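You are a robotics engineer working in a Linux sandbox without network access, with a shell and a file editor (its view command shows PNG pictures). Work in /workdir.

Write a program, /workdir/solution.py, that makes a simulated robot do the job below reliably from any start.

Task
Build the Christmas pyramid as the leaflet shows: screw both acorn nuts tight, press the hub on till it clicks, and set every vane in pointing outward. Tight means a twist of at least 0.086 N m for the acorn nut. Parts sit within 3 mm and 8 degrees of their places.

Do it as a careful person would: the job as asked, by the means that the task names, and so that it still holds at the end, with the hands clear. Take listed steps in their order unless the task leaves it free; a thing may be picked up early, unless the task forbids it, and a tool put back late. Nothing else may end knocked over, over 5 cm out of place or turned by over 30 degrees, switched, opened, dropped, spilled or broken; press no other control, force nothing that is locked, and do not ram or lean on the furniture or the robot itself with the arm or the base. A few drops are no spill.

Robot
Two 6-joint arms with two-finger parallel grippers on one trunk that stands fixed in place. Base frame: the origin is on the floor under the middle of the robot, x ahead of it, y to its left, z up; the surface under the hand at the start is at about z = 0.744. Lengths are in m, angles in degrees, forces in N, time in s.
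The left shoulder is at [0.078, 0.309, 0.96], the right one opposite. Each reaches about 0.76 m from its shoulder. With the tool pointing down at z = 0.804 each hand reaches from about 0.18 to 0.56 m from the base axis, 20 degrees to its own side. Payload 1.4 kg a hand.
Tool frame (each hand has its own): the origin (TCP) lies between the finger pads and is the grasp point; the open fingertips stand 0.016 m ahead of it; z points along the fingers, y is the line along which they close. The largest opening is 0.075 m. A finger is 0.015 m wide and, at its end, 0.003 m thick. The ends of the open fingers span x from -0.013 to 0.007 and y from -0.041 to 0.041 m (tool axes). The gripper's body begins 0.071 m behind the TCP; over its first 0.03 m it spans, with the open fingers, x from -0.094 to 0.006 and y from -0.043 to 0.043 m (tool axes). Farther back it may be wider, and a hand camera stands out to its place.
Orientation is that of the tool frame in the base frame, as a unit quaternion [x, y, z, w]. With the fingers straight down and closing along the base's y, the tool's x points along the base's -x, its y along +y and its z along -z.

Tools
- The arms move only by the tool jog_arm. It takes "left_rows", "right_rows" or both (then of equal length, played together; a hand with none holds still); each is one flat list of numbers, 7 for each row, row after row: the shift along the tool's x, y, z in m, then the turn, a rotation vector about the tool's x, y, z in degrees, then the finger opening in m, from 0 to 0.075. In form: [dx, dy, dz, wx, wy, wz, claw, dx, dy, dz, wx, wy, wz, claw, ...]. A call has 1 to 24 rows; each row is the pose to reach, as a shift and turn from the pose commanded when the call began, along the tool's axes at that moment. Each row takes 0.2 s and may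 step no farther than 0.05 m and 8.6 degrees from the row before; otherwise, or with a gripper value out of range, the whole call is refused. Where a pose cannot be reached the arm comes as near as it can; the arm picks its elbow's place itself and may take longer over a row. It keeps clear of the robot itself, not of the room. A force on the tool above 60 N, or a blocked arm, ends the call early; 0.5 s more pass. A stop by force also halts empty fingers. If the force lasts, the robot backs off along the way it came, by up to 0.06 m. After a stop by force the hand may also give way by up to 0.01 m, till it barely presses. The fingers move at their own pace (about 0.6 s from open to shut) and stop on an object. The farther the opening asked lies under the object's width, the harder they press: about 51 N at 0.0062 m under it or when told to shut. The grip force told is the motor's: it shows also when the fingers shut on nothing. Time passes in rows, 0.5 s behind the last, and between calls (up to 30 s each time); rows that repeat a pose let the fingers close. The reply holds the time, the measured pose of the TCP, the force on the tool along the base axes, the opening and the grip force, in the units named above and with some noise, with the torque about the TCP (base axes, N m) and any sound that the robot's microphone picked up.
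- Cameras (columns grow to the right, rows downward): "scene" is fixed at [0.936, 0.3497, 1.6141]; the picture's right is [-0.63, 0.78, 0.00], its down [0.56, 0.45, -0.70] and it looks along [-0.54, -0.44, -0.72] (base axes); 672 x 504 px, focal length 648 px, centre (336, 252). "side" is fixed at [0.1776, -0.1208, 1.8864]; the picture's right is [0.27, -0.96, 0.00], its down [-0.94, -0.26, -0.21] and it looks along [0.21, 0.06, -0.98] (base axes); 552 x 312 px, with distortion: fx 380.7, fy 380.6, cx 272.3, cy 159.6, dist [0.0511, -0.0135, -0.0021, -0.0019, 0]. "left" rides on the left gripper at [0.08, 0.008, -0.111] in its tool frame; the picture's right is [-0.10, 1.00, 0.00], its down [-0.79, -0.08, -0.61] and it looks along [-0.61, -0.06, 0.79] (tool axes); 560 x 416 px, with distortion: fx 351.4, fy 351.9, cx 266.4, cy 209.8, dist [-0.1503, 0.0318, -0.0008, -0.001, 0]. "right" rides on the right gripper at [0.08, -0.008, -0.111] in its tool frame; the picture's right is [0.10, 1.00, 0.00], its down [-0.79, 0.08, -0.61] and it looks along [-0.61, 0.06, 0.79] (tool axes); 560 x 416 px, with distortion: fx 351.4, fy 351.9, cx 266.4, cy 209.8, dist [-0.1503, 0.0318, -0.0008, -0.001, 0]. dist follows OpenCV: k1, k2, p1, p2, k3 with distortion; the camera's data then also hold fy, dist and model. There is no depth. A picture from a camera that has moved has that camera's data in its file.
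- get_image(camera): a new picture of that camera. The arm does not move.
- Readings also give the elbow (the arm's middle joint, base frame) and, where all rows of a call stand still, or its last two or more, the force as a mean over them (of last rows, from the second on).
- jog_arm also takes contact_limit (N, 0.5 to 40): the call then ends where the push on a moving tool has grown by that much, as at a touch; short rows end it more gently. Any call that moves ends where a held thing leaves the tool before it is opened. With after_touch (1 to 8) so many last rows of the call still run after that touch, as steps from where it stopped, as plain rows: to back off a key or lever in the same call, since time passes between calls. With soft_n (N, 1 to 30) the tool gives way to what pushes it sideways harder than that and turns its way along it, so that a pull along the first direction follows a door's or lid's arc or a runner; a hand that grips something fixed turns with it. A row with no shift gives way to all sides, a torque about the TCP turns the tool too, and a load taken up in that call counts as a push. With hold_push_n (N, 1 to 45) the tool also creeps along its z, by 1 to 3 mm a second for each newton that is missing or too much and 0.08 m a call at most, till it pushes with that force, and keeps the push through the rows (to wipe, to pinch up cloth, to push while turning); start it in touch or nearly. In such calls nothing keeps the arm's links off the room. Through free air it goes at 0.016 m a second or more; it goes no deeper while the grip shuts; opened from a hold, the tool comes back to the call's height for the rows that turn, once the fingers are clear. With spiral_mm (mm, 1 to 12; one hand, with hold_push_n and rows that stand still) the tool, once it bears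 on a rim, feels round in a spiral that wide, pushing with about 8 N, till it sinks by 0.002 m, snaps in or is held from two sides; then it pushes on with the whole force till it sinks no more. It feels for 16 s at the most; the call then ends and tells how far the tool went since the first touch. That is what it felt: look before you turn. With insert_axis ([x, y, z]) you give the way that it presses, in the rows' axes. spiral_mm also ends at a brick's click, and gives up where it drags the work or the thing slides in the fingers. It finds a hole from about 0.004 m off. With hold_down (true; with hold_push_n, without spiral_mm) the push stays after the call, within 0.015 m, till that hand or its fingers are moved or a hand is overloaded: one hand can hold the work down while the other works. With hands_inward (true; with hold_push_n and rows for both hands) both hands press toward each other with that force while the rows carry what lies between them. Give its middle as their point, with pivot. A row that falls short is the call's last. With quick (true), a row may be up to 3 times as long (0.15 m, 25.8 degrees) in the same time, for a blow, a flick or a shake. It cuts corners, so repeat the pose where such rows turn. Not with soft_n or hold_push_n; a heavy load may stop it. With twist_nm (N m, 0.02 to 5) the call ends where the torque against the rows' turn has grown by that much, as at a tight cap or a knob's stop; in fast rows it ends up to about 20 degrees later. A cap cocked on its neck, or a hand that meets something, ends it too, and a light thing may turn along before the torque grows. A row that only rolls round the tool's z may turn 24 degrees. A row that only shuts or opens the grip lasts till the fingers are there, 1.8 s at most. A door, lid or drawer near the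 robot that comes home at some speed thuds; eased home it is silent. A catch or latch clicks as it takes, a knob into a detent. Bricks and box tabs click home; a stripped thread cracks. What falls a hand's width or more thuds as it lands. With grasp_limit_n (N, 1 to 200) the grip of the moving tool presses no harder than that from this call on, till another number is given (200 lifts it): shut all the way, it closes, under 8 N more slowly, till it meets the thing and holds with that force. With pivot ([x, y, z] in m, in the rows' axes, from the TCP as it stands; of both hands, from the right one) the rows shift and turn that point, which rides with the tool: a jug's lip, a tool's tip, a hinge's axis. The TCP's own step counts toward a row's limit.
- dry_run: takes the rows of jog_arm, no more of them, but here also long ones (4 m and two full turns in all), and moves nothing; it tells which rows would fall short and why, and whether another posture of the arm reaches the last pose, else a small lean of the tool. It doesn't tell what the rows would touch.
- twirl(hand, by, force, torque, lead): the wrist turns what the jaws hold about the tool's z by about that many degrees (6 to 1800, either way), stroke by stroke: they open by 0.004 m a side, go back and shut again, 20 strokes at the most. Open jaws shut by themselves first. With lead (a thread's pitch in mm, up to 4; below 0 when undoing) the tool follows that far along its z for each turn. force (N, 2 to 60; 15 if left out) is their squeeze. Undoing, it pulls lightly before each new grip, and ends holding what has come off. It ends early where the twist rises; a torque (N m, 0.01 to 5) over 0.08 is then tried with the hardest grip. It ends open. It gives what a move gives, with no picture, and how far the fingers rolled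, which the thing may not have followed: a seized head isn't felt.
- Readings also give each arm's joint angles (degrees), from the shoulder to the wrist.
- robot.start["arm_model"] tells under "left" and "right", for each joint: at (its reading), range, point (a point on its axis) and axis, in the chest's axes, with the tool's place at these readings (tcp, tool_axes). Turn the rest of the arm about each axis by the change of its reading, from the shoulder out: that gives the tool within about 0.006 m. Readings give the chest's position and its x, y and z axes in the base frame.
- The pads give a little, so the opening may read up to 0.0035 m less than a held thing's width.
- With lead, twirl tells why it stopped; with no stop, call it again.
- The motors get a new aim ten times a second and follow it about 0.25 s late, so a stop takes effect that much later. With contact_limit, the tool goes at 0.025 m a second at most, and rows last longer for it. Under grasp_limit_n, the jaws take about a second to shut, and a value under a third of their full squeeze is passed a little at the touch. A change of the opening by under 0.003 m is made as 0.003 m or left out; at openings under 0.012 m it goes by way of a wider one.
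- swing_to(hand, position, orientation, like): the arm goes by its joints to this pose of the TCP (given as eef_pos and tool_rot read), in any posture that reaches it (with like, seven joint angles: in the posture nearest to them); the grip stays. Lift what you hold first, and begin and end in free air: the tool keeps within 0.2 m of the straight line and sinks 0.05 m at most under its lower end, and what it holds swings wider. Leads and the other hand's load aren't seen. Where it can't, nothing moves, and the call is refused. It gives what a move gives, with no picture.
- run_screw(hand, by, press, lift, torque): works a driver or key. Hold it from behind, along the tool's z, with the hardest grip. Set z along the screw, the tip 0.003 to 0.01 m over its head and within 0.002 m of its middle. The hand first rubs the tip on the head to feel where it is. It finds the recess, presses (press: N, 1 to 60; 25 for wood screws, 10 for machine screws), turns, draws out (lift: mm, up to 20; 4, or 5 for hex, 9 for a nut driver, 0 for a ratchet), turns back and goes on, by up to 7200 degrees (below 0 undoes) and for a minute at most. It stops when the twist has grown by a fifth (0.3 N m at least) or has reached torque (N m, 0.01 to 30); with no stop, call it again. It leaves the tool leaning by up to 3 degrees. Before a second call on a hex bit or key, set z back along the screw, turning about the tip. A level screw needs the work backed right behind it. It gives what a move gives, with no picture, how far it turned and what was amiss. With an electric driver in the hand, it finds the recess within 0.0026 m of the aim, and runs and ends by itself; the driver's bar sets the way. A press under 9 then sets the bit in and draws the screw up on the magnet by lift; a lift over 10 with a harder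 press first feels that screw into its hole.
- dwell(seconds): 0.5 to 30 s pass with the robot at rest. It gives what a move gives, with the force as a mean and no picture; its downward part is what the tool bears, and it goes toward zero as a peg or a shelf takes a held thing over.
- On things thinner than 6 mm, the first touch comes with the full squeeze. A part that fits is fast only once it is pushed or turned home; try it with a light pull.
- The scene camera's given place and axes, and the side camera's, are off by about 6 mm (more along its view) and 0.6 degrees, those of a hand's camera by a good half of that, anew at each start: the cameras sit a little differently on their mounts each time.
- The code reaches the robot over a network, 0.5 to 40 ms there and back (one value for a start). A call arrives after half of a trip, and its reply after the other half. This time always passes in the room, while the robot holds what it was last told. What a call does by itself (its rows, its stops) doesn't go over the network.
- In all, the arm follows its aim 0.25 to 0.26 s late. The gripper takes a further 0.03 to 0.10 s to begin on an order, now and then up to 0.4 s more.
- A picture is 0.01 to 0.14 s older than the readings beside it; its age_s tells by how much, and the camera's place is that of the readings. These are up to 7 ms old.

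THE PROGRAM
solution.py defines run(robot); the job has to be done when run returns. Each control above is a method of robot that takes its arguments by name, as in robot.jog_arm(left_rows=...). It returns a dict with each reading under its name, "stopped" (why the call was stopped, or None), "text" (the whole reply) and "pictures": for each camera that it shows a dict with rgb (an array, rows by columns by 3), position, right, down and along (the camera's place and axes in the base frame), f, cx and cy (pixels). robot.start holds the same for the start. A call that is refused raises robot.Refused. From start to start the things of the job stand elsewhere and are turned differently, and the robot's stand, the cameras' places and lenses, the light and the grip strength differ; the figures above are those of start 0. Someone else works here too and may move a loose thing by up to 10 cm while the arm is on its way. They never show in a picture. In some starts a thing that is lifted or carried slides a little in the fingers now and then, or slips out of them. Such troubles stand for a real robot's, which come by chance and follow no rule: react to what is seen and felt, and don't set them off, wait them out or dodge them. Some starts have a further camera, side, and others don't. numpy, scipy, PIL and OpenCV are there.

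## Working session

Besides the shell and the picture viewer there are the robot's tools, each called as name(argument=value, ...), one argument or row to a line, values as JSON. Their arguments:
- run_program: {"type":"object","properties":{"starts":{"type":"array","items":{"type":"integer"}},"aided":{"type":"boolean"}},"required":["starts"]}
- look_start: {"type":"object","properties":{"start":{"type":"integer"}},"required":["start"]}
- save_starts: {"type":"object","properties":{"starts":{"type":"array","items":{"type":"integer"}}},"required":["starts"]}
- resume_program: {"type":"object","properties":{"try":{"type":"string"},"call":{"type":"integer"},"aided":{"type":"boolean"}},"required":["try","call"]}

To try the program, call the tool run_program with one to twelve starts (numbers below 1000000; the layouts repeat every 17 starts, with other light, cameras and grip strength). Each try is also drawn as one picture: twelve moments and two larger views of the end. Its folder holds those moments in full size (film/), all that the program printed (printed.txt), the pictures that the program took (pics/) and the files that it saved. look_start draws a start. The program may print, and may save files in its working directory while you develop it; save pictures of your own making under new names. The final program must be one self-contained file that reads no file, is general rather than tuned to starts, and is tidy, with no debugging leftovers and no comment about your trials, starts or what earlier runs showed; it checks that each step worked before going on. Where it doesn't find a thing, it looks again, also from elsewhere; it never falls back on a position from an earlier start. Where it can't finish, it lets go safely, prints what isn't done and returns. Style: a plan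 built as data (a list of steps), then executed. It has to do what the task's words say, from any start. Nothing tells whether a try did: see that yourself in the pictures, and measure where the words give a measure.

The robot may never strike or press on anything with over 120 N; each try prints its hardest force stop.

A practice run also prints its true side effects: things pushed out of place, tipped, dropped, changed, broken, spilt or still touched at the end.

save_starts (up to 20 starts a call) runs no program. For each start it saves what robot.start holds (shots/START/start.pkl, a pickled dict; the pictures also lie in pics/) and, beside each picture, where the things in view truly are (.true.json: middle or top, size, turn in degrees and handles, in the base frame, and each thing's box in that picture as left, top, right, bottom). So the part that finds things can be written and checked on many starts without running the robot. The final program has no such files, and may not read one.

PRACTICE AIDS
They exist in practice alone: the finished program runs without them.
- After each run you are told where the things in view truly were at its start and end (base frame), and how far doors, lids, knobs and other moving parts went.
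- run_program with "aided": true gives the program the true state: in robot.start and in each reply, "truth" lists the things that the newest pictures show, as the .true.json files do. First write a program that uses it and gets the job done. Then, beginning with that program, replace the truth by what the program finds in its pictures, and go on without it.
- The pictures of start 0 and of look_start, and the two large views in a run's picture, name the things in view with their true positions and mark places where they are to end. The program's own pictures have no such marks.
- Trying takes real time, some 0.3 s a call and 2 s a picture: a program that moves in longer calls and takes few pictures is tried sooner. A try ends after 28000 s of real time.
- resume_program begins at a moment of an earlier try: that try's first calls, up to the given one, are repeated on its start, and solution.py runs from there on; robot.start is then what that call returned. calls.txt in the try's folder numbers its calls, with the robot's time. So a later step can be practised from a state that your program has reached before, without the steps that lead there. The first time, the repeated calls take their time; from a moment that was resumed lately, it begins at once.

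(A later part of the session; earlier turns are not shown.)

```bash
cd /workdir && ls && wc -l src/* && ls runs | tail -20 && cat w/dbg.py
```

```text
bak
pics
runs
shots
solution.py
src
start0
w
   118 src/10_math.py
   192 src/20_shapes.py
    85 src/30_arm.py
   305 src/40_vision.py
    87 src/50_parts.py
    88 src/55_kinds.py
   288 src/60_hand.py
   122 src/65_bench.py
   208 src/70_plan.py
   214 src/80_find.py
   247 src/85_handle.py
   273 src/90_job.py
  2227 total
029_start8
029_start9
030_start34
030_start35
030_start43
030_start47
found0.pkl
found1.pkl
found10.pkl
found11.pkl
found12.pkl
found2.pkl
found3.pkl
found4.pkl
found6.pkl
found7.pkl
found8.pkl
found9.pkl
route1.pkl
route6.pkl
from harness import *
import harness
T0=time.time(); CUR=[None]
def hooks():
    sys.stdout=open('log.txt','w',buffering=1)
    L=Bench.look
    def look(s,hand):
        b=hand.pose; b0=s.base.pose; v=L(s,hand); v.n=s.robot.n; d=tw(difference(hand.pose,b)); e=tw(difference(s.base.pose,b0))[[0,1,5]]
        print('  look',s.robot.n,hand.side[0],'q %.2f'%v.quality,np.round(d,1),'base',np.round(e,1),'LOOK?' if v.quality<.5 else ''); return v
    Bench.look=look
    M=Bench.measure
    def measure(s,part,views,*a,**k):
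        b=part.local; f=M(s,part,views,*a,**k); who=sys._getframe(1).f_code.co_name
        if who!='fitted': print('  %s'%who,part.name,'q %.2f'%f.quality,f.count,np.round(tw(difference(part.local,b)),1)); snap(s,views[-1])
        return f
    Bench.measure=measure
    F=Bench.follow
    def follow(s,part,view):
        b=part.local; r=F(s,part,view)
        if part in s.parts: print('  follow',part.name,np.round(tw(difference(part.local,b)),1),np.round(part.local[:3,3]/MM,1)); snap(s,view)
        return r
    Bench.follow=follow
    def wrap(cls,name,before=None,after=None):
        f=getattr(cls,name)
        def g(s,*a,**k):
            if before: before(s,*a,**k)
            r=f(s,*a,**k)
            if after: after(r,s,*a,**k)
            return r
        setattr(cls,name,g)
    kp=lambda b,p:'%s %s tilt %.0f'%(p.name,np.round(apply(inverse(b.kit.pose),p.position)/MM),p.tilt/DEG)
    wrap(Finder,'examine',after=lambda r,s,*a:r[0]>.42 and print('  examine %.2f'%r[0],kp(s.bench,r[1])))
    wrap(Finder,'inspect',lambda s,p,*a:print(' inspect',kp(s.bench,p)),lambda r,s,p,*a:[snap(s.bench,v) for v in r])
    wrap(Finder,'spot',after=lambda r,s,V:[snap(s.bench,v) for v in V])
    def ch(s,p,c):
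        who=sys._getframe(2).f_code.co_name; i=np.unravel_index(np.argmin(c),c.shape)
        if who!='pick': print(' choose',who,p.name,'LR'[i[0]],'pose',i[1],'grip',i[2],'yaw',p.kind.yaws[i[3]],'lean',LEANS[i[4]],'cost %.1f'%c.min())
    wrap(Handler,'cheapest',ch)
    wrap(Handler,'squeeze',after=lambda r,s,p,f:st(s.hold.hand,'  grip %d %s'%(s.bench.robot.n,np.round(tw(difference(s.hold.hand.pose,p.pose@s.hold.tool)),1))))
    wrap(Handler,'poise',after=lambda r,s,t:print('  poised',s.bench.robot.n,np.round(tw(difference(s.hold.hand.held.pose,t@s.hold.hand.held.local)),1)))
    wrap(Handler,'lower',after=lambda r,s,t:st(s.hold.hand,'  lowered %d %s %s'%(s.bench.robot.n,r,np.round(tw(difference(s.hold.hand.pose,t)),1))))
    wrap(Handler,'put_down',lambda s,w:print(' put_down',np.round(apply(inverse(s.bench.kit.pose),w[:3,3])/MM),np.round(w[:3,2],2)))
    def si(r,p,seat):
        d=tw(difference(p.pose,p.home(seat)))
        if norm(d[:3])<25: print('  sits' if r else '  SITS NOT',np.round(d,1))
    wrap(Part,'sits_in',after=si)
    def fo(r,h,path,free=False,**k):
        who=sys._getframe(2).f_code.co_name
        if who=='twist' or 'twist_nm' in k: st(h,'  %s %d j6 %.1f'%(who,h.robot.n,h.joints[5]/DEG))
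    wrap(Hand,'follow',after=fo)
    def step(J,stp,attempt):
        n=J.bench.robot.n; print('==',stp.action,stp.name,'attempt',attempt,'call',n,'t %.0f'%max(h.reply['t'] for h in J.bench.hands),'wall %.0f cpu %.0f'%(time.time()-T0,time.process_time()))
        pickle.dump((J.bench,getattr(J,'k',0)),open(f'ck_{n}.pkl','wb'))
    def done(r,J,*a): J.k=getattr(J,'k',0)+1
    for n in('set_in','screw_tight','press_home'): wrap(Job,n,step,done)
def full(robot,limit=99):
    hooks(); mp=sol.make_plan; sol.make_plan=lambda:mp()[:limit]
    try: sol.run(Rob(robot))
    except Exception: traceback.print_exc(file=sys.stdout)
    print('END wall %.0f cpu %.0f'%(time.time()-T0,time.process_time()))
def resume(robot,f,limit=99):
    hooks(); b,k=restore(robot,f); J=mkjob(b); J.k=k
    try:
        for h in b.hands: h.note(robot.start)
        print('undone',len(J.carry_out(make_plan()[k:k+limit])))
    except Exception: traceback.print_exc(file=sys.stdout)
    print('END wall %.0f cpu %.0f'%(time.time()-T0,time.process_time())); return J
```

```bash
cd /workdir && cat src/10_math.py src/20_shapes.py src/30_arm.py
```

```text
import functools
import itertools
from collections import namedtuple
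from dataclasses import dataclass

import cv2
import numpy as np
from scipy.linalg import block_diag
from scipy.sparse.csgraph import dijkstra
from scipy.spatial import ConvexHull
from scipy.spatial.transform import Rotation

MM = 0.001
DEG = np.pi / 180
HANDS = ("left", "right")
X, Y, Z = np.eye(3)
RANDOM = np.random.default_rng(0)


# ---------------------------------------------------------------------------
# Poses: 4 x 4 matrices. Most helpers also take stacks of them.
# ---------------------------------------------------------------------------

def norm(v):
    return np.sqrt(np.sum(np.square(v), axis=-1))


def unit(v):
    v = np.asarray(v, float)
    return v / np.maximum(norm(v), 1e-12)[..., None]


def rot(vector):
    """Rotation matrix of a rotation vector."""
    return Rotation.from_rotvec(np.asarray(vector, float)).as_matrix()


def rotvec(matrix):
    return Rotation.from_matrix(matrix).as_rotvec()


def pose(rotation=np.eye(3), position=(0, 0, 0)):
    rotation, position = np.asarray(rotation), np.asarray(position)
    result = np.zeros(np.broadcast_shapes(rotation.shape[:-2], position.shape[:-1]) + (4, 4))
    result[..., :3, :3] = rotation
    result[..., :3, 3] = position
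    result[..., 3, 3] = 1
    return result


def shift(vector):
    return pose(position=vector)


def at(*millimetres):
    return shift(np.array(millimetres) * MM)


def spin(angle):
    """Pose turned about z."""
    return pose(rot(np.multiply.outer(angle, Z)))


def swung(m, centre, angle):
    """m turned about the upright line through centre."""
    return shift(centre) @ spin(angle) @ shift(-centre) @ m


def inverse(m):
    back = np.swapaxes(m[..., :3, :3], -1, -2)
    return pose(back, -(back @ m[..., :3, 3:])[..., 0])


def apply(m, points):
    points = np.asarray(points, float)
    origin = m[..., :3, 3] if points.ndim == 1 else m[..., None, :3, 3]
    return points @ np.swapaxes(m[..., :3, :3], -1, -2) + origin


def nudged(m, twist):
    """m shifted by twist[:3] and turned about its own origin by twist[3:]."""
    return pose(rot(twist[..., 3:]) @ m[..., :3, :3], m[..., :3, 3] + twist[..., :3])


def difference(a, b):
    """The twist that nudges b onto a."""
    turn = rotvec(a[..., :3, :3] @ np.swapaxes(b[..., :3, :3], -1, -2))
    return np.concatenate([a[..., :3, 3] - b[..., :3, 3], turn], axis=-1)


def angle_between(a, b):
    return np.arccos(np.clip(np.sum(unit(a) * unit(b), axis=-1), -1, 1))


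def heading(v):
    return np.arctan2(v[..., 1], v[..., 0])


def wrapped(angle, period=2 * np.pi):
    return (angle + period / 2) % period - period / 2


def tilt_onto(a, b):
    """The smallest rotation that takes direction a to direction b."""
    axis = np.cross(a, b)
    return rot((unit(axis) if norm(axis) > 1e-9 else X) * angle_between(a, b))


def spread(position, turn):
    """Covariance of a twist from standard deviations in mm and degrees."""
    return np.diag(np.r_[np.broadcast_to(position, 3) * MM, np.broadcast_to(turn, 3) * DEG] ** 2)


def lever(offset):
    """Carries a twist over to an origin that lies at offset from its own."""
    result = np.eye(6)
    result[:3, 3:] = np.cross(np.eye(3), offset).T
    return result


# ---------------------------------------------------------------------------
# Solids. Each tells which edges a camera sees on it, which sight lines it
# blocks and how far points are from it. They are given in millimetres.
# ---------------------------------------------------------------------------

def points_along(starts, ends, step):
    """Evenly spaced points on segments, and the segment of each."""
    counts = np.maximum(np.round(norm(ends - starts) / step).astype(int), 1)
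    index = np.repeat(np.arange(len(counts)), counts)
    fraction = (np.arange(len(index)) - (np.cumsum(counts) - counts)[index] + 0.5) / counts[index]
    return starts[index] + (ends - starts)[index] * fraction[:, None], index


class Turned:
    """A solid of revolution about an upright axis.

    The profile runs from bottom to top in (radius, height) pairs; a third entry
    marks a ring that shows as a line even where it is not on the outline.
    """

    def __init__(self, profile, at=(0, 0)):
        self.at = np.r_[at, 0] * MM
        self.r, self.z = np.array([p[:2] for p in profile], float).T * MM
        self.ring = np.array([len(p) > 2 for p in profile])
        walls = unit(np.c_[np.diff(self.z), -np.diff(self.r)])
        self.normals = np.vstack([[0, -1], walls, [0, 1]])
        around = np.linspace(0, 2 * np.pi, 16, endpoint=False)
        self.corners = self.on_rings(np.repeat(np.arange(len(self.r)), 16), np.tile(around, len(self.r)))

    def on_rings(self, index, angle):
        return self.at + np.c_[self.r[index] * np.cos(angle), self.r[index] * np.sin(angle), self.z[index]]

    def edges(self, eye, step):
        eye = eye - self.at
        reach, bearing = np.hypot(*eye[:2]), heading(eye)
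        counts = np.where(self.r > 0.3 * MM, np.maximum(2 * np.pi * self.r / step, 8), 0).astype(int)
        index = np.repeat(np.arange(len(counts)), counts)
        angle = 2 * np.pi * (np.arange(len(index)) - (np.cumsum(counts) - counts)[index]) / counts[index]
        sight = np.c_[reach * np.cos(angle) - self.r[index], eye[2] - self.z[index]]
        below = np.sum(sight * self.normals[index], axis=1) > 0
        above = np.sum(sight * self.normals[index + 1], axis=1) > 0
        keep = (below != above) | (below & self.ring[index])
        angle = angle[keep] + bearing
        points = [self.on_rings(index[keep], angle)]
        tangents = [np.c_[-np.sin(angle), np.cos(angle), np.zeros(len(angle))]]
        out, up = self.normals[1:-1].T
        cosine = (out * self.r[:-1] - up * (eye[2] - self.z[:-1])) / np.maximum(out * reach, 1e-9)
        length = np.hypot(np.diff(self.r), np.diff(self.z))
        walls = np.flatnonzero((np.abs(cosine) < 1) & (length > 0.4 * step))
        for side in (-1, 1):
            angle = bearing + side * np.arccos(cosine[walls])
            starts, ends = self.on_rings(walls, angle), self.on_rings(walls + 1, angle)
            line, index = points_along(starts, ends, step)
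            points.append(line)
            tangents.append(unit(ends - starts)[index])
        return np.vstack(points), np.vstack(tangents)

    def blocks(self, eye, points, grow):
        eye, ray = eye - self.at, points - eye
        walls = np.flatnonzero(np.diff(self.z) > 1e-6)
        z0, z1 = self.z[walls], self.z[walls + 1]
        slope = (self.r[walls + 1] - self.r[walls]) / (z1 - z0)
        rise = np.where(np.abs(ray[:, 2:]) < 1e-9, 1e-9, ray[:, 2:])
        ta, tb = (z0 - eye[2]) / rise, (z1 - eye[2]) / rise
        t0 = np.maximum(np.minimum(ta, tb), 0)
        t1 = np.minimum(np.maximum(ta, tb), 1 - 0.5 * MM / norm(ray)[:, None])
        r0, dr = self.r[walls] + grow + slope * (eye[2] - z0), slope * rise
        a = np.sum(ray[:, :2] ** 2, axis=1)[:, None] - dr ** 2
        b = (ray[:, :2] @ eye[:2])[:, None] - r0 * dr
        c = eye[:2] @ eye[:2] - r0 ** 2
        nearest = np.clip(-b / np.maximum(a, 1e-12), t0, t1)
        inside = np.minimum.reduce([(a * t + 2 * b) * t + c for t in (t0, t1, nearest)]) < 0
        return np.any(inside & (t0 < t1), axis=1)

    def distance(self, points):
        points = points - self.at
        height = points[:, 2]
        radial = norm(points[:, :2]) - np.interp(height, self.z, self.r)
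        axial = np.maximum(self.z[0] - height, height - self.z[-1])
        direct = np.where((radial > 0) & (axial > 0), np.hypot(radial, axial), np.maximum(radial, axial))
        out = np.maximum(norm(points[:, :2])[:, None] - self.r, 0)
        return np.minimum(direct, np.hypot(out, height[:, None] - self.z).min(axis=1))


class Convex:
    """The convex hull of some corners."""

    def __init__(self, corners, crease=50):
        self.corners = np.asarray(corners, float) * MM
        hull = ConvexHull(self.corners)
        _, distinct = np.unique(np.round(hull.equations, 5) + 0.0, axis=0, return_index=True)
        self.planes = hull.equations[distinct]
        found = {}
        for face, neighbours in enumerate(hull.neighbors):
            for other in neighbours:
                pair = hull.equations[[face, other], :3]
                if pair[0] @ pair[1] < 0.9999:
                    found[tuple(np.intersect1d(hull.simplices[face], hull.simplices[other]))] = pair
        self.ends = self.corners[np.array(sorted(found))]
        self.faces = np.array([found[key] for key in sorted(found)])
        self.sharp = angle_between(self.faces[:, 0], self.faces[:, 1]) > crease * DEG

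    def edges(self, eye, step):
        facing = np.einsum("efk,ek->ef", self.faces, eye - self.ends[:, 0]) > 0
        ends = self.ends[(facing[:, 0] != facing[:, 1]) | (facing[:, 0] & self.sharp)]
        ends = ends[norm(ends[:, 1] - ends[:, 0]) > 0.7 * step]
        points, index = points_along(ends[:, 0], ends[:, 1], step)
        return points, unit(ends[:, 1] - ends[:, 0])[index]

    def blocks(self, eye, points, grow):
        ray = points - eye
        speed = ray @ self.planes[:, :3].T
        speed[np.abs(speed) < 1e-12] = 1e-12
        t = (grow - self.planes[:, :3] @ eye - self.planes[:, 3]) / speed
        enter = np.where(speed < 0, t, 0).max(axis=1)
        leave = np.minimum(np.where(speed > 0, t, 1).min(axis=1), 1 - 0.5 * MM / norm(ray))
        return np.maximum(enter, 0) < leave

    def distance(self, points):
        return (points @ self.planes[:, :3].T + self.planes[:, 3]).max(axis=1)


def box(xs, ys, zs):
    return Convex(list(itertools.product(xs, ys, zs)))


class Rim:
    """The mouth of a hole in a face that looks up: round, or square with the given turn."""

    def __init__(self, centre, radius, square=None):
        self.centre, self.radius, self.square = np.asarray(centre, float) * MM, radius * MM, square

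    def edges(self, eye, step):
        if eye[2] - self.centre[2] < 0.12 * norm(eye - self.centre):
            return np.zeros((0, 3)), np.zeros((0, 3))
        if self.square is None:
            angle = np.linspace(0, 2 * np.pi, max(int(2 * np.pi * self.radius / step), 10), endpoint=False)
            out = np.c_[np.cos(angle), np.sin(angle), np.zeros(len(angle))]
            return self.centre + self.radius * out, np.cross(Z, out)
        angle = self.square + np.pi / 4 + np.arange(5) * np.pi / 2
        corners = self.centre + np.sqrt(2) * self.radius * np.c_[np.cos(angle), np.sin(angle), np.zeros(5)]
        points, index = points_along(corners[:-1], corners[1:], step)
        return points, unit(np.diff(corners, axis=0))[index]


class Line:
    """An edge that runs through the given corners."""

    def __init__(self, corners):
        self.corners = np.asarray(corners, float) * MM

    def edges(self, eye, step):
        points, index = points_along(self.corners[:-1], self.corners[1:], step)
        return points, unit(np.diff(self.corners, axis=0))[index]


class Shape:
    """Solids and rims that make one rigid thing. Hidden solids block and collide but give no edges."""

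    def __init__(self, solids, rims=(), hidden=()):
        self.drawn = list(solids) + list(rims)
        self.solids = list(solids) + list(hidden)
        self.corners = np.vstack([solid.corners for solid in self.solids])
        self.bounds = [(solid.corners.min(axis=0), solid.corners.max(axis=0)) for solid in self.solids]
        self.centre = (self.corners.min(axis=0) + self.corners.max(axis=0)) / 2
        self.radius = norm(self.corners - self.centre).max()

    def edges(self, eye, step):
        points, tangents = zip(*(item.edges(eye, step) for item in self.drawn))
        return np.vstack(points), np.vstack(tangents)

    def blocks(self, eye, points, grow):
        blocked = np.zeros(len(points), bool)
        rays = unit(points - eye)
        for solid, (low, high) in zip(self.solids, self.bounds):
            middle = (low + high) / 2 - eye
            near = middle @ middle - (rays @ middle) ** 2 < (norm(high - low) / 2 + abs(grow)) ** 2
            near &= ~blocked
            if near.any():
                blocked[near] = solid.blocks(eye, points[near], grow)
        return blocked

    def distance(self, points, limit):
        """Distance of points from the shape, exact only below limit."""
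        result = np.full(len(points), limit)
        for solid, (low, high) in zip(self.solids, self.bounds):
            near = np.flatnonzero(np.all((points > low - limit) & (points < high + limit), axis=1))
            if len(near):
                result[near] = np.minimum(result[near], solid.distance(points[near]))
        return result


# ---------------------------------------------------------------------------
# The arm: a turning foot, three joints in one plane, and a two-joint wrist.
# ---------------------------------------------------------------------------

class Arm:
    """Forward and inverse kinematics from robot.start["arm_model"]."""

    def __init__(self, start, side):
        model, self.side = start["arm_model"][side], side
        chest = pose(np.array(start["chest axes"]).T, start["chest position"])
        self.moving = [k for k, (low, high) in enumerate(model["range"]) if high > low]
        self.at = np.radians(model["at"])[self.moving]
        self.limits = np.radians(model["range"])[self.moving]
        self.points = apply(chest, np.array(model["point"])[self.moving])
        self.axes = unit(np.array(model["axis"])[self.moving] @ chest[:3, :3].T)
        self.crosses = [np.cross(np.eye(3), axis) for axis in self.axes]
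        self.tool = chest @ pose(Rotation.from_matrix(np.array(model["tool_axes"]).T).as_matrix(), model["tcp"])
        self.foot = self.points[0]
        wrist = self.points[5] + self.axes[5] * (self.axes[5] @ (self.points[4] - self.points[5]))
        self.wrist = apply(inverse(self.tool), wrist)
        outward = np.cross(self.axes[1], Z)
        self.bearing = heading(outward)
        chain = np.vstack([self.points[1:4], wrist]) - self.foot
        flat = chain @ outward + 1j * chain[:, 2]
        self.shoulder, self.links = flat[0], np.diff(flat)
        self.limits[2, 0] = self.at[2] + np.angle(self.links[1] / self.links[0]) + 8 * DEG

    def frames(self, joints):
        """How each link has moved from the model's posture."""
        moved, result = np.eye(4), []
        for k in range(6):
            angle, cross = (joints[..., k] - self.at[k])[..., None, None], self.crosses[k]
            turn = np.eye(3) + np.sin(angle) * cross + (1 - np.cos(angle)) * (cross @ cross)
            moved = moved @ pose(turn, self.points[k] - turn @ self.points[k])
            result.append(moved)
        return result

    def forward(self, joints):
        return self.frames(joints)[-1] @ self.tool

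    def skeleton(self, joints):
        """Foot, shoulder, elbow, the forearm's end and the wrist's centre."""
        frames = self.frames(joints)
        points = [apply(frames[k], self.points[k]) for k in range(4)]
        return np.stack(points + [apply(frames[5] @ self.tool, self.wrist)], axis=-2)

    def jacobian(self, joints):
        frames = self.frames(joints)
        axes = np.array([frame[:3, :3] @ axis for frame, axis in zip(frames, self.axes)])
        points = np.array([apply(frame, point) for frame, point in zip(frames, self.points)])
        return np.hstack([np.cross(axes, (frames[5] @ self.tool)[:3, 3] - points), axes]).T

    def solve(self, tools):
        """Joint angles for tool poses, and the angle left to the nearest limit (below 0: out of reach)."""
        wrist = apply(tools, self.wrist) - self.foot
        outward = unit(wrist * [1, 1, 0])
        across = np.cross(Z, outward)
        ahead = tools[..., :3, 2]
        last = np.sum(ahead * outward, axis=-1) + 1j * ahead[..., 2]
        last = last / np.maximum(np.abs(last), 1e-9) * abs(self.links[2])
        span = np.sum(wrist * outward, axis=-1) + 1j * wrist[..., 2] - last - self.shoulder
        upper, fore = np.abs(self.links[:2])
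        cosine = (np.abs(span) ** 2 - upper ** 2 - fore ** 2) / (2 * upper * fore)
        bend = np.exp(-1j * np.arccos(np.clip(cosine, -1, 1)))
        first = span / (upper + fore * bend)
        pitch = [-np.angle(now / then) for now, then in zip((first, first * bend, last), self.links)]
        sway = np.arcsin(np.clip(np.sum(ahead * across, axis=-1), -1, 1)) - np.arcsin(self.tool[:3, 2] @ self.axes[1])
        sway = sway * np.sign(np.cross(self.axes[4], self.tool[:3, 2]) @ self.axes[1])
        turn = wrapped(heading(outward) - self.bearing) * self.axes[0, 2]
        joints = self.at + np.stack([turn, pitch[0], pitch[1] - pitch[0], pitch[2] - pitch[1], sway, 0 * sway], axis=-1)
        rest = inverse(self.forward(joints)) @ tools
        roll = heading(rest[..., :3, 0]) * np.sign(self.axes[5] @ self.tool[:3, 2])
        joints[..., 5] = wrapped(joints[..., 5] + roll)
        room = np.minimum(joints - self.limits[:, 0], self.limits[:, 1] - joints).min(axis=-1)
        return joints, np.where(cosine > 1, np.minimum(room, 0) + 1 - cosine, room)

    def read(self, reply):
        """Joint angles, from their own coarse readings and the finer reading of the tool's place."""
        joints = np.radians(reply[self.side + "_joint angles"])[self.moving]
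        tool = pose(Rotation.from_quat(reply[self.side + "_tool_rot"]).as_matrix(), reply[self.side + "_eef_pos"])
        slope = self.jacobian(joints)
        mixed = slope @ slope.T + spread(0.08, 0.07) / (0.035 * DEG) ** 2
        return joints + slope.T @ np.linalg.solve(mixed, difference(tool, self.forward(joints)))
```

```bash
cd /workdir && cat src/40_vision.py src/50_parts.py src/55_kinds.py
```

```text
# ---------------------------------------------------------------------------
# Seeing: shapes are laid over the edges in a picture.
# ---------------------------------------------------------------------------

class Node:
    """A pose with its covariance, fixed to a parent or to the room."""

    def __init__(self, local, cov=None, parent=None, shape=None, name=""):
        self.local, self.parent, self.shape, self.name = local, parent, shape, name
        self.cov = np.zeros((6, 6)) if cov is None else cov
        self.margin = -0.3 * MM

    @property
    def pose(self):
        return self.local if self.parent is None else self.parent.pose @ self.local

    @property
    def position(self):
        return self.pose[:3, 3]

    @property
    def axis(self):
        return self.pose[:3, 2]

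    @property
    def middle(self):
        return apply(self.pose, self.shape.centre)

    def rides_on(self, other):
        return self is other or (self.parent is not None and self.parent.rides_on(other))

    def fix_to(self, parent):
        self.local = self.pose if parent is None else inverse(parent.pose) @ self.pose
        self.parent = parent


class View:
    """One picture and the node of the camera that took it."""

    BINS = 12

    def __init__(self, picture, camera, blockers=()):
        self.camera, self.blockers = camera, list(blockers)
        self.rgb = np.asarray(picture["rgb"], np.float32)
        self.size = np.array(self.rgb.shape[1::-1])
        self.focal = np.array([picture["f"], picture.get("fy", picture["f"])], float)
        self.centre = np.array([picture["cx"], picture["cy"]], float) - 0.5
        self.lens = np.asarray(picture.get("dist", np.zeros(5)), float)
        red, green, blue = np.moveaxis(self.rgb, -1, 0)
        channels = np.dstack([(red + 2 * green + blue) / 4, red - green, (red + green) / 2 - blue])
        self.channels = cv2.GaussianBlur(channels, (0, 0), 0.6)
        self._find_edges(cv2.GaussianBlur(channels, (0, 0), 1.0))

    def _find_edges(self, channels):
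        gx, gy = (cv2.Sobel(channels, cv2.CV_32F, *order, scale=1 / 8) for order in ((1, 0), (0, 1)))
        xx, xy, yy = (np.sum(a * b, axis=2) for a, b in ((gx, gx), (gx, gy), (gy, gy)))
        strength = np.sqrt((xx + yy + np.hypot(xx - yy, 2 * xy)) / 2)
        angle = np.arctan2(2 * xy, xx - yy) / 2
        self.noise = max(float(np.percentile(strength, 35)), 0.5)
        v, u = np.indices(strength.shape, np.float32)
        ahead, behind = (cv2.remap(strength, u + s * np.cos(angle), v + s * np.sin(angle), cv2.INTER_LINEAR)
                         for s in (1, -1))
        ridge = (strength >= ahead) & (strength > behind) & (strength > 1.0 + 2.2 * self.noise)
        offset = ((ahead - behind)[ridge] / (2 * (2 * strength - ahead - behind)[ridge] + 1e-6))
        self.edge_angle = angle[ridge]
        self.edge_cell = np.argwhere(ridge)
        self.edge_pixel = self.edge_cell[:, ::-1] + offset[:, None] * np.c_[np.cos(angle[ridge]), np.sin(angle[ridge])]
        self.edge_weight = strength[ridge] / (strength[ridge] + 2.5)
        self._nearest = None

    @property
    def nearest(self):
        """For each direction and pixel, the number of the nearest edge point that runs that way."""
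        if self._nearest is None:
            self._nearest = np.zeros((self.BINS,) + self.rgb.shape[:2], np.int32)
            for k in range(self.BINS):
                chosen = np.flatnonzero(np.abs(wrapped(self.edge_angle - k * np.pi / self.BINS, np.pi)) < 19 * DEG)
                if len(chosen):
                    empty = np.ones(self.rgb.shape[:2], np.uint8)
                    empty[tuple(self.edge_cell[chosen].T)] = 0
                    labels = cv2.distanceTransformWithLabels(empty, cv2.DIST_L2, 5, labelType=cv2.DIST_LABEL_PIXEL)[1]
                    self._nearest[k] = chosen[np.clip(labels - 1, 0, len(chosen) - 1)]
        return self._nearest

    def pixels(self, points):
        """Where points appear, and whether that is inside the picture."""
        seen = apply(inverse(self.camera.pose), points)
        flat = np.clip(seen[..., :2] / np.maximum(seen[..., 2:], 1e-3), -2, 2)
        x, y = flat[..., 0], flat[..., 1]
        k1, k2, p1, p2, k3 = self.lens
        r2 = x * x + y * y
        gain = 1 + r2 * (k1 + r2 * (k2 + r2 * k3))
        bent = np.stack([x * gain + 2 * p1 * x * y + p2 * (r2 + 2 * x * x),
                         y * gain + 2 * p2 * x * y + p1 * (r2 + 2 * y * y)], axis=-1)
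        pixels = bent * self.focal + self.centre
        inside = (seen[..., 2] > 0.03) & (r2 < 1.8) & np.all((pixels > 3) & (pixels < self.size - 4), axis=-1)
        return pixels, inside

    def rays(self, pixels):
        matrix = np.array([[self.focal[0], 0, self.centre[0]], [0, self.focal[1], self.centre[1]], [0, 0, 1]])
        flat = cv2.undistortPoints(np.asarray(pixels, float).reshape(-1, 1, 2), matrix, self.lens)[:, 0]
        return unit(np.c_[flat, np.ones(len(flat))]) @ self.camera.pose[:3, :3].T

    def visible(self, points, blockers):
        result = self.pixels(points)[1]
        for node in blockers:
            if result.any():
                back = inverse(node.pose)
                result[result] = ~node.shape.blocks(apply(back, self.camera.position),
                                                    apply(back, points[result]), node.margin)
        return result

    def painted(self, paint):
        """How much each pixel looks red, or green (0 to 1)."""
        logs = np.log(cv2.GaussianBlur(self.rgb, (0, 0), 1.2) + 8)
        cast = np.median(logs[::4, ::4] - logs[::4, ::4, 1:2], axis=(0, 1))
        red, green, blue = np.moveaxis(logs - 0.7 * cast, -1, 0)
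        if paint == "red":
            return np.clip((red - green - np.maximum(green - blue, 0) - 0.25) / 0.25, 0, 1)
        return np.clip((green - np.maximum(red, blue - 0.05) - 0.04) / 0.12, 0, 1)

    def ringed(self, mask, radius, level):
        """How fully each pixel is ringed by edges, at a radius measured on the given level."""
        chosen = mask[tuple(self.edge_cell.T)] > 0
        pixels, angles, height = self.edge_pixel[chosen], self.edge_angle[chosen], self.camera.position[2] - level
        maps = np.zeros((self.size[1] // 4 + 1, self.size[0] // 4 + 1, 3))
        if chosen.any():
            rays = self.rays(pixels)
            points = self.camera.position + rays * height / -rays[:, 2:]
            along = np.cross(np.cross(rays, self.rays(pixels + np.c_[-np.sin(angles), np.cos(angles)])), Z)
            terms = np.c_[np.ones(len(angles)), np.cos(2 * angles), np.sin(2 * angles)] * self.edge_weight[chosen, None] ** 3
            for side in (-radius, radius):
                votes, inside = self.pixels(points + side * unit(np.cross(along, Z)))
                np.add.at(maps, tuple(votes[inside, ::-1].T.astype(int) // 4), terms[inside])
        size = radius * self.focal[0] / height
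        maps = cv2.resize(cv2.GaussianBlur(maps, (0, 0), size / 13), None, fx=4, fy=4)
        return (maps[..., 0] - norm(maps[..., 1:])) * size / 50

    def matches(self, points, tangents, width):
        """How near edges in the room come to edges in the picture that run their way (0 to 1)."""
        pixels, inside = self.pixels(points)
        across = heading(self.pixels(points + 1e-4 * tangents)[0] - pixels) + np.pi / 2
        cell = np.clip(np.round(pixels).astype(int), 0, self.size - 1)
        edge = self.nearest[np.round(across / np.pi * self.BINS).astype(int) % self.BINS, cell[..., 1], cell[..., 0]]
        return inside * self.edge_weight[edge] / (1 + (norm(self.edge_pixel[edge] - pixels) / width) ** 2 / 3) ** 2

    def crossings(self, pixels, normals, reach=5):
        """Offsets along the normals, and weights, of the clearest edges near each pixel."""
        steps = np.arange(-reach - 1, reach + 1.1, 0.5)
        along = np.c_[-normals[:, 1], normals[:, 0]]
        profile = 0
        for side in (-1.5, -0.5, 0.5, 1.5):
            grid = ((pixels + side * along)[:, None] + normals[:, None] * steps[:, None]).astype(np.float32)
            profile = profile + cv2.remap(self.channels, grid, None, cv2.INTER_CUBIC, borderMode=cv2.BORDER_REPLICATE) / 4
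        slope = norm(profile[:, 2:] - profile[:, :-2])
        before, here, after = slope[:, :-2], slope[:, 1:-1], slope[:, 2:]
        around = cv2.dilate(slope, np.ones((1, 13), np.uint8))[:, 1:-1]
        peak = (here >= before) & (here > after) & (here > 0.22 * around)
        excess = np.maximum(here - 2.2 * self.noise, 0) * peak
        weights = excess / (excess + 2.0)
        offsets = steps[2:-2] + np.clip(0.25 * (after - before) / (2 * here - before - after + 1e-6), -0.3, 0.3)
        best = np.argsort(-weights, axis=1)[:, :3]
        return np.take_along_axis(offsets, best, 1), np.take_along_axis(weights, best, 1)


class Outline:
    """The edge points of one thing that one view should show."""

    def __init__(self, view, thing, blockers, spacing=3.0):
        self.view, self.thing = view, thing
        eye = apply(inverse(thing.pose), view.camera.position)
        spacing *= max(1.0, (thing.shape.radius / 0.09) ** 0.6)
        points, tangents = thing.shape.edges(eye, spacing * norm(eye - thing.shape.centre) / view.focal[0])
        keep = view.visible(apply(thing.pose, points), [thing])
        self.whole = len(points) - np.sum(view.pixels(apply(thing.pose, points))[1] & ~keep)
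        keep[keep] = view.visible(apply(thing.pose, points[keep]), [b for b in blockers + view.blockers if b is not thing])
        self.points, self.tangents = points[keep], tangents[keep]

    def projected(self, free=()):
        """Pixels, edge normals, and how the pixels move with a twist of each free node."""
        view, where = self.view, self.thing.pose
        points = apply(where, self.points)
        probes = view.pixels(points + np.vstack([np.zeros(3), np.eye(3) * 1e-5])[:, None])[0]
        gradient = np.moveaxis(probes[1:] - probes[0], 0, 2) / 1e-5
        along = unit(np.einsum("nij,nj->ni", gradient, self.tangents @ where[:3, :3].T))
        motion = np.zeros((len(points), 2, 6 * len(free)))
        for k, node in enumerate(free):
            sign = int(self.thing.rides_on(node)) - int(view.camera.rides_on(node))
            if sign:
                axes = sign * (np.eye(3) if node.parent is None else node.parent.pose[:3, :3])
                motion[:, :, 6 * k:6 * k + 3] = gradient @ axes
                motion[:, :, 6 * k + 3:6 * k + 6] = np.cross((points - node.position)[:, None], gradient) @ axes
        return probes[0], np.c_[-along[:, 1], along[:, 0]], motion

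    def support(self, tolerance=1.0):
        """For each point, how well an edge in the picture bears it out (0 to 1)."""
        if not len(self.points):
            return np.zeros(0)
        pixels, normals, _ = self.projected()
        offsets, weights = self.view.crossings(pixels, normals, reach=3)
        return np.max(weights * np.exp(-0.5 * (offsets / tolerance) ** 2), axis=1)


class Fit:
    """Moves free nodes, as far as their covariances allow, till the things' outlines lie on edges."""

    EDGE_SIGMA = 1.3

    def __init__(self, views, things, free, blockers):
        self.views, self.things, self.free, self.blockers = views, things, free, blockers
        self.priors = [node.local for node in free]
        self.roots = np.zeros((6 * len(free),) * 2)
        for k, node in enumerate(free):
            values, vectors = np.linalg.eigh(node.cov)
            self.roots[6 * k:6 * k + 6, 6 * k:6 * k + 6] = vectors * np.sqrt(np.maximum(values, 0))
        self.state = np.zeros(6 * len(free))
        self.information = np.eye(len(self.state))
        self.count, self.quality, self.outlines = 0, 0.0, []

    def place(self, state):
        self.state = state
        for node, prior, twist in zip(self.free, self.priors, (self.roots @ state).reshape(-1, 6)):
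            node.local = nudged(prior, twist)

    def undo(self):
        self.place(0 * self.state)

    def trace(self):
        outlines = (Outline(view, thing, self.blockers) for view in self.views for thing in self.things)
        self.outlines = [outline for outline in outlines if len(outline.points) > 2]
        return bool(self.outlines)

    def search(self, tries=60, width=6.0):
        """Coarse stage: pulls many starts onto the nearest edges and keeps the best."""
        if not self.trace():
            return self
        rng = np.random.default_rng(0)
        states = self.state + rng.normal(size=(tries, len(self.state))) * np.linspace(0, 1.7, tries)[:, None] ** 0.5
        stride = 1 + sum(len(outline.points) for outline in self.outlines) // 400
        groups = []
        for outline in self.outlines:
            pixels, normals, motion = (a[::stride] for a in outline.projected(self.free))
            bins = np.round(heading(normals) / np.pi * View.BINS).astype(int) % View.BINS
            groups.append((outline.view, pixels, normals, motion @ self.roots, bins))
        slopes = np.vstack([np.einsum("ni,nik->nk", group[2], group[3]) for group in groups])
        for sigma in np.r_[np.geomspace(width, 1.2, 8), 1.2]:
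            gaps, weights = [], []
            for view, pixels, normals, motion, bins in groups:
                moved = pixels + np.moveaxis(motion @ (states - self.state).T, 2, 0)
                cell = np.clip(np.round(moved).astype(int), 0, view.size - 1)
                edge = view.nearest[bins, cell[..., 1], cell[..., 0]]
                offset = view.edge_pixel[edge] - moved
                gaps.append(np.sum(offset * normals, axis=2))
                miss = (0.7 * gaps[-1] ** 2 + 0.3 * np.sum(offset ** 2, axis=2)) / sigma ** 2
                weights.append(view.edge_weight[edge] / (1 + miss / 3) ** 2)
            gaps, weights = np.hstack(gaps), np.hstack(weights)
            scores = weights.sum(axis=1) * stride - 0.6 * np.sum(states ** 2, axis=1)
            weights = weights * stride / (sigma * self.EDGE_SIGMA) ** 2
            matrices = (slopes.T * weights[:, None]) @ slopes + np.eye(len(self.state))
            states = states + np.linalg.solve(matrices, ((weights * gaps) @ slopes - states)[..., None])[..., 0]
        self.place(states[np.argmax(scores)])
        return self

    def refine(self, widths=(1.5, 0.9)):
        """Fine stage: weighted least squares on edges found across the outlines."""
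        self.count, self.quality = 0, 0.0
        for width in widths:
            if not self.trace():
                return self
            slopes, offsets, strengths = [], [], []
            for outline in self.outlines:
                pixels, normals, motion = outline.projected(self.free)
                found = outline.view.crossings(pixels, normals)
                slopes.append(np.einsum("ni,nik->nk", normals, motion) @ self.roots)
                offsets.append(found[0])
                strengths.append(found[1])
            slopes, offsets, strengths = np.vstack(slopes), np.vstack(offsets), np.vstack(strengths)
            state = self.state
            for sigma in np.geomspace(width, 0.7, 6):
                gaps = offsets - (slopes @ (state - self.state))[:, None]
                likely = strengths * np.exp(-0.5 * (gaps / sigma) ** 2)
                shares = likely / (likely.sum(axis=1, keepdims=True) + 0.25) / self.EDGE_SIGMA ** 2
                self.information = (slopes.T * shares.sum(axis=1)) @ slopes + np.eye(len(state))
                state = state + np.linalg.solve(self.information, np.sum(shares * gaps, axis=1) @ slopes - state)
            self.place(state)
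            self.count = len(gaps)
            self.quality = float(np.mean(np.max(strengths * np.exp(-0.5 * gaps ** 2), axis=1)))
        return self

    def covariance(self, node):
        k = 6 * self.free.index(node)
        return (self.roots @ np.linalg.solve(self.information, self.roots.T))[k:k + 6, k:k + 6]

    def support(self, thing, view=None):
        """Mean support and number of the visible edge points of one thing."""
        values = [o.support() for o in self.outlines if o.thing is thing and view in (None, o.view)]
        values = np.concatenate(values + [np.zeros(0)])
        return (float(values.mean()) if len(values) else 0.0), len(values)


def camera_pose(picture):
    axes = np.array([picture["right"], picture["down"], picture["along"]], float).T
    return pose(Rotation.from_matrix(axes).as_matrix(), picture["position"])


# ---------------------------------------------------------------------------
# The kit, in millimetres. Each part's origin is the middle of its lowest face
# as it stands in the pyramid. The kit's own origin is under the base's pin,
# with x toward the leaflet.
# ---------------------------------------------------------------------------

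TABLE_HEIGHT = 0.744
BOARD_X, BOARD_Y, BOARD_THICKNESS = (-179.6, 138.4), (-399.1, 399.1), 12
BASE_RADIUS, BASE_TOP, WASHER_TOP, PIN_TOP = 108.9, 18, 21, 41
CUPS = [(x * 65.4, y * 51.1) for x in (1, -1) for y in (-1, 1)]
CUP_DEPTH = 6
PILLAR_SPAN, TENON, SHOULDER, STUD_TOP = 74, 12, 124, 142
DISC_TOP, RECESS_SPAN, RECESS_DEPTH, SPINDLE_TOP = 9.2, 31, 6, 157
BEAM_SEAT, BEAM_TOP = BASE_TOP - TENON + SHOULDER, 10
NUT_SEAT, THREAD_LENGTH, THREAD_PITCH = SHOULDER + BEAM_TOP, 5.6, 1.0
HUB_TOP, HUB_BORE, SOCKET_SPAN, PEG = 15.5, 8.5, 18, 12
RACK_PEGS = [(x, y, 10.1) for x in (-145, 5) for y in (-180, -260, -340)]
STAND_HOLES = [(89, 300, 2), (89, 360, 2)]
BEAM_REST = (-159, 0, 8)
BATTEN_ENDS = [(x, y, 8) for x in (-176, -142) for y in (-40, 40)]


def base_shape():
    pin = Turned([(8.8, BASE_TOP), (8.8, WASHER_TOP, 1), (2.3, WASHER_TOP), (2.3, PIN_TOP)])
    rims = [Rim((0, 0, 16.5), BASE_RADIUS)] + [Rim((x, y, 16.5), 19.5) for x, y in CUPS]
    rims += [Rim((0, side * PILLAR_SPAN, 16.5), 5.5, 0) for side in (-1, 1)]
    return Shape([pin], rims, [Turned([(112, 0), (112, 12), (BASE_RADIUS, 16.5)])])


def tray_shape():
    bars = [box((x + a, x + b), (-354.5, -165.5), (0, 21.4)) for x in (-145, 5) for a, b in ((-14.1, 14.5), (38.8, 46.6))]
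    battens = [box((-176, -142), (y - 4, y + 4), (0, 7.5)) for y in (-40, 40)]
    return Shape([box(BOARD_X, BOARD_Y, (-BOARD_THICKNESS, 0)), box((73.8, 105.2), (284.3, 375.7), (0, 13.6))] + bars,
                 hidden=battens)


def carousel_shape():
    disc = Turned([(46.1, 0), (46.1, DISC_TOP, 1)])
    column = Turned([(8, DISC_TOP), (6.45, 12.5), (6.45, 54), (7.3, 56.5), (4.5, 60), (2.4, 60), (2.4, SPINDLE_TOP)])
    return Shape([disc, column], [Rim((side * RECESS_SPAN, 0, DISC_TOP), 9.3) for side in (-1, 1)])


def spruce_shape():
    tiers = [(13.3, 9, 1), (7, 20.3), (11.35, 20.3, 1), (5.8, 31.5), (9, 31.5, 1), (0.3, 48.8)]
    return Shape([Turned([(8.95, 0), (8.95, 9)]), Turned(tiers)])


def angel_shape():
    head = [(6.9 * np.cos(a * DEG), 41.3 + 6.9 * np.sin(a * DEG)) for a in (-60, -25, 10, 40, 70, 90)]
    return Shape([Turned([(8.95, 0), (8.95, 9.2)]), Turned([(12.6, 9.2, 1), (5.8, 34.4)]),
                  Turned(head)])


def light_shape():
    return Shape([Turned([(18.9, 0), (18.9, 15.9, 1)])])


def pillar_shape():
    turned = [(10.5, TENON), (10.5, 16), (7.8, 20), (9.8, 24, 1), (9.8, 27.5, 1), (7.8, 32), (8.9, 52), (8.1, 104.3),
              (9.9, 108.3, 1), (9.9, 112, 1), (7.8, 116), (10.5, 120), (10.5, SHOULDER, 1)]
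    return Shape([box((-5, 5), (-5, 5), (0, TENON)), Turned(turned),
                  Turned([(2.7, SHOULDER), (2.7, STUD_TOP - 1), (1.7, STUD_TOP)])])


def beam_shape():
    ends = [(12.25 * np.sin(a), side * (PILLAR_SPAN + 12.25 * np.cos(a)), z)
            for a in np.linspace(-np.pi / 2, np.pi / 2, 7) for side in (-1, 1) for z in (0, BEAM_TOP)]
    holes = [Rim((0, y, BEAM_TOP), radius) for y, radius in ((-PILLAR_SPAN, 3.7), (0, 3.2), (PILLAR_SPAN, 3.7))]
    return Shape([Convex(ends)], holes)


def nut_shape():
    return Shape([Turned([(11.25, 0), (11.7, 10.3), (9.85, 14.2), (5.4, 18), (2.5, 19.6), (0, 20)])])


def hub_shape():
    sockets = [Rim((SOCKET_SPAN * np.cos(a), SOCKET_SPAN * np.sin(a), 15.1), 3.3, a) for a in np.arange(6) * np.pi / 3]
    return Shape([Turned([(27, 0), (27, 15.1, 1)])], sockets)


def vane_shape():
    outline = [(34.5, 7.15), (84.05, 20.95), (94.05, 14), (97, 0.5)]
    blade = np.array([(x, side * y, z) for x, y in outline for side in (-1, 1) for z in (-0.7, 0.7)])
    return Shape([box((-3, 3), (-3, 3), (0, PEG)), box((-3.7, 47.8), (-3.45, 3.45), (PEG, 24.4)),
                  Convex(blade @ rot(27.3 * DEG * X).T + [0, 0, 20.5], crease=100)])


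# A grip: where the pads lie on the part, how wide the part is there, how wide the jaws open for it and
# the way back to be clear of the part (mm), and what it costs beside the part's other grips.
Grip = namedtuple("Grip", "point width opening back cost")
# The patch that a part is spotted by: its paint if it has a striking one, its middle and its radius (mm).
Patch = namedtuple("Patch", "paint point radius")


@dataclass(eq=False)
class Kind:
    shape: Shape
    count: int
    patch: Patch
    grips: list
    depth: float                           # how far it goes into or over its seat (mm)
    weight: float                          # N
    rests: list                            # tilts about x and y in which it can lie besides standing
    settle: float = 0                      # a tilt from which it rights itself when let go
    squeeze: float = 30                    # N
    push: float = 4                        # N, to seat it
    folds: int = 0                         # how many turns about its axis look alike (0: all)
    turns: int = 0                         # in how many turns it fits its seat (0: all)
    yaws: tuple = tuple(range(0, 360, 15))  # the turns about its axis in which it can be gripped
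    skews: tuple = ()                      # tilts about x and y that the closing pads may give it
    twist: float = 0                       # degrees that it is turned on its seat before it is let go
    play: tuple = (0.3, 0.3)               # mm and degrees that it can move once it is built in


KINDS = {
    "carousel": Kind(carousel_shape(), 1, Patch(None, (0, 0, 9), 44),
                     [Grip((0, 0, 44), 13, 36, 50, 0), Grip((0, 0, 135), 4.8, 30, 45, 1)],
                     depth=PIN_TOP - WASHER_TOP, weight=0.5, rests=[(0, 106)], settle=20, folds=2, play=(0.3, (0.5, 0.5, 7))),
    "hub": Kind(hub_shape(), 1, Patch(None, (0, 0, 12), 26), [Grip((0, 0, 10), 54, 72, 30, 0)],
                depth=HUB_BORE, weight=0.2, rests=[(0, 90), (0, 180)], settle=25, push=8, folds=6,
                play=((1.5, 1.5, 0.5), (0.5, 0.5, 7))),
    "tea light": Kind(light_shape(), 4, Patch(None, (0, 0, 13), 18),
                      [Grip((0, 0, 13.5), 37.8, 56, 30, 0), Grip((0, 0, 15.5), 37.8, 48, 30, 0.5)],
                      depth=CUP_DEPTH, weight=0.14, rests=[(0, 90)], settle=25, squeeze=12),
    "spruce": Kind(spruce_shape(), 1, Patch("green", (0, 0, 21), 12),
                   [Grip((0, 0, 21), 23.5, 42, 48, 0), Grip((0, 0, 21), 23.5, 32, 48, 1)],
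                   depth=RECESS_DEPTH, weight=0.06, rests=[(0, 101)], settle=16, squeeze=25, push=3),
    "nut": Kind(nut_shape(), 2, Patch("red", (0, 0, 10), 11),
                [Grip((0, 0, 11), 23.4, 38, 32, 0), Grip((0, 0, 11), 23.4, 30, 32, 1)],
                depth=3, weight=0.05, rests=[(0, 126), (0, 90)], settle=40, squeeze=20, push=2.5, twist=90,
                play=((1.5, 1.5, 0.5), 0.2)),
    "angel": Kind(angel_shape(), 1, Patch(None, (0, 0, 21), 12),
                  [Grip((0, 0, 17), 24.5, 42, 52, 0), Grip((0, 0, 17), 24.5, 33, 52, 1)],
                  depth=RECESS_DEPTH, weight=0.06, rests=[(0, 99)], settle=17, squeeze=25, push=3),
    "pillar": Kind(pillar_shape(), 2, Patch(None, (0, 0, 62), 50), [Grip((0, 0, 112), 20.5, 42, 50, 0)],
                   depth=TENON, weight=0.25, rests=[(0, 90)], folds=4, turns=4, play=(0.3, (1, 1, 0))),
    "beam": Kind(beam_shape(), 1, Patch(None, (0, 0, 8), 60),
                 [Grip((0, y, 8), 24.5, 42, 60, abs(y) / 25) for y in (0, -22, 22, -44, 44)],
                 depth=WASHER_TOP + SPINDLE_TOP - BEAM_SEAT, weight=0.25, rests=[(0, 90)], folds=2, turns=1,
                 yaws=(90, 270), skews=((0, -9), (0, 9)), play=((2, 2, 0.3), (0.2, 0.2, 1))),
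    "vane": Kind(vane_shape(), 6, Patch(None, (70, 0, 20), 22),
                 [Grip((9, 0, 21), 6.9, 22, 35, 0), Grip((16, 0, 21), 6.9, 22, 35, 0.3)],
                 depth=PEG, weight=0.04, rests=[(-45, 0), (125, 0), (160, 0)], push=3,
                 folds=1, turns=1, yaws=(0, 180)),
}
ROTOR = ("carousel", "hub")
HOLDERS = {"vane": RACK_PEGS, "pillar": STAND_HOLES}


class Part(Node):
    """A piece of the kit. Once it is built in, it has a seat and rides on the piece that holds it."""

    def __init__(self, name, where, parent=None):
        self.kind = KINDS[name]
        super().__init__(where, spread((1, 1, 0.3), 0.3), parent, self.kind.shape, name)
        self.seat, self.sure = None, parent is not None
        low, high = self.shape.corners.min(axis=0), self.shape.corners.max(axis=0)
        axes = [np.linspace(a, b, 2 * int((b - a) / (14 * MM)) + 3) for a, b in zip(low, high)]
        dots = np.stack(np.meshgrid(*axes), axis=-1).reshape(-1, 3)
        self.dots = dots[self.shape.distance(dots, 4 * MM) < 2.5 * MM]

    @property
    def tilt(self):
        return angle_between(self.axis, Z)

    def home(self, seat):
        """The nearest pose in which the part fits a seat."""
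        yaw, turns = heading((inverse(seat.pose) @ self.pose)[:3, 0]), self.kind.turns
        return seat.pose @ spin(yaw - wrapped(yaw, 2 * np.pi / turns) if turns else yaw)

    def sits_in(self, seat):
        miss = difference(self.pose, self.home(seat))
        return norm(miss[:2]) < 3.5 * MM and abs(miss[2]) < 2.8 * MM and norm(miss[3:]) < 7 * DEG
```

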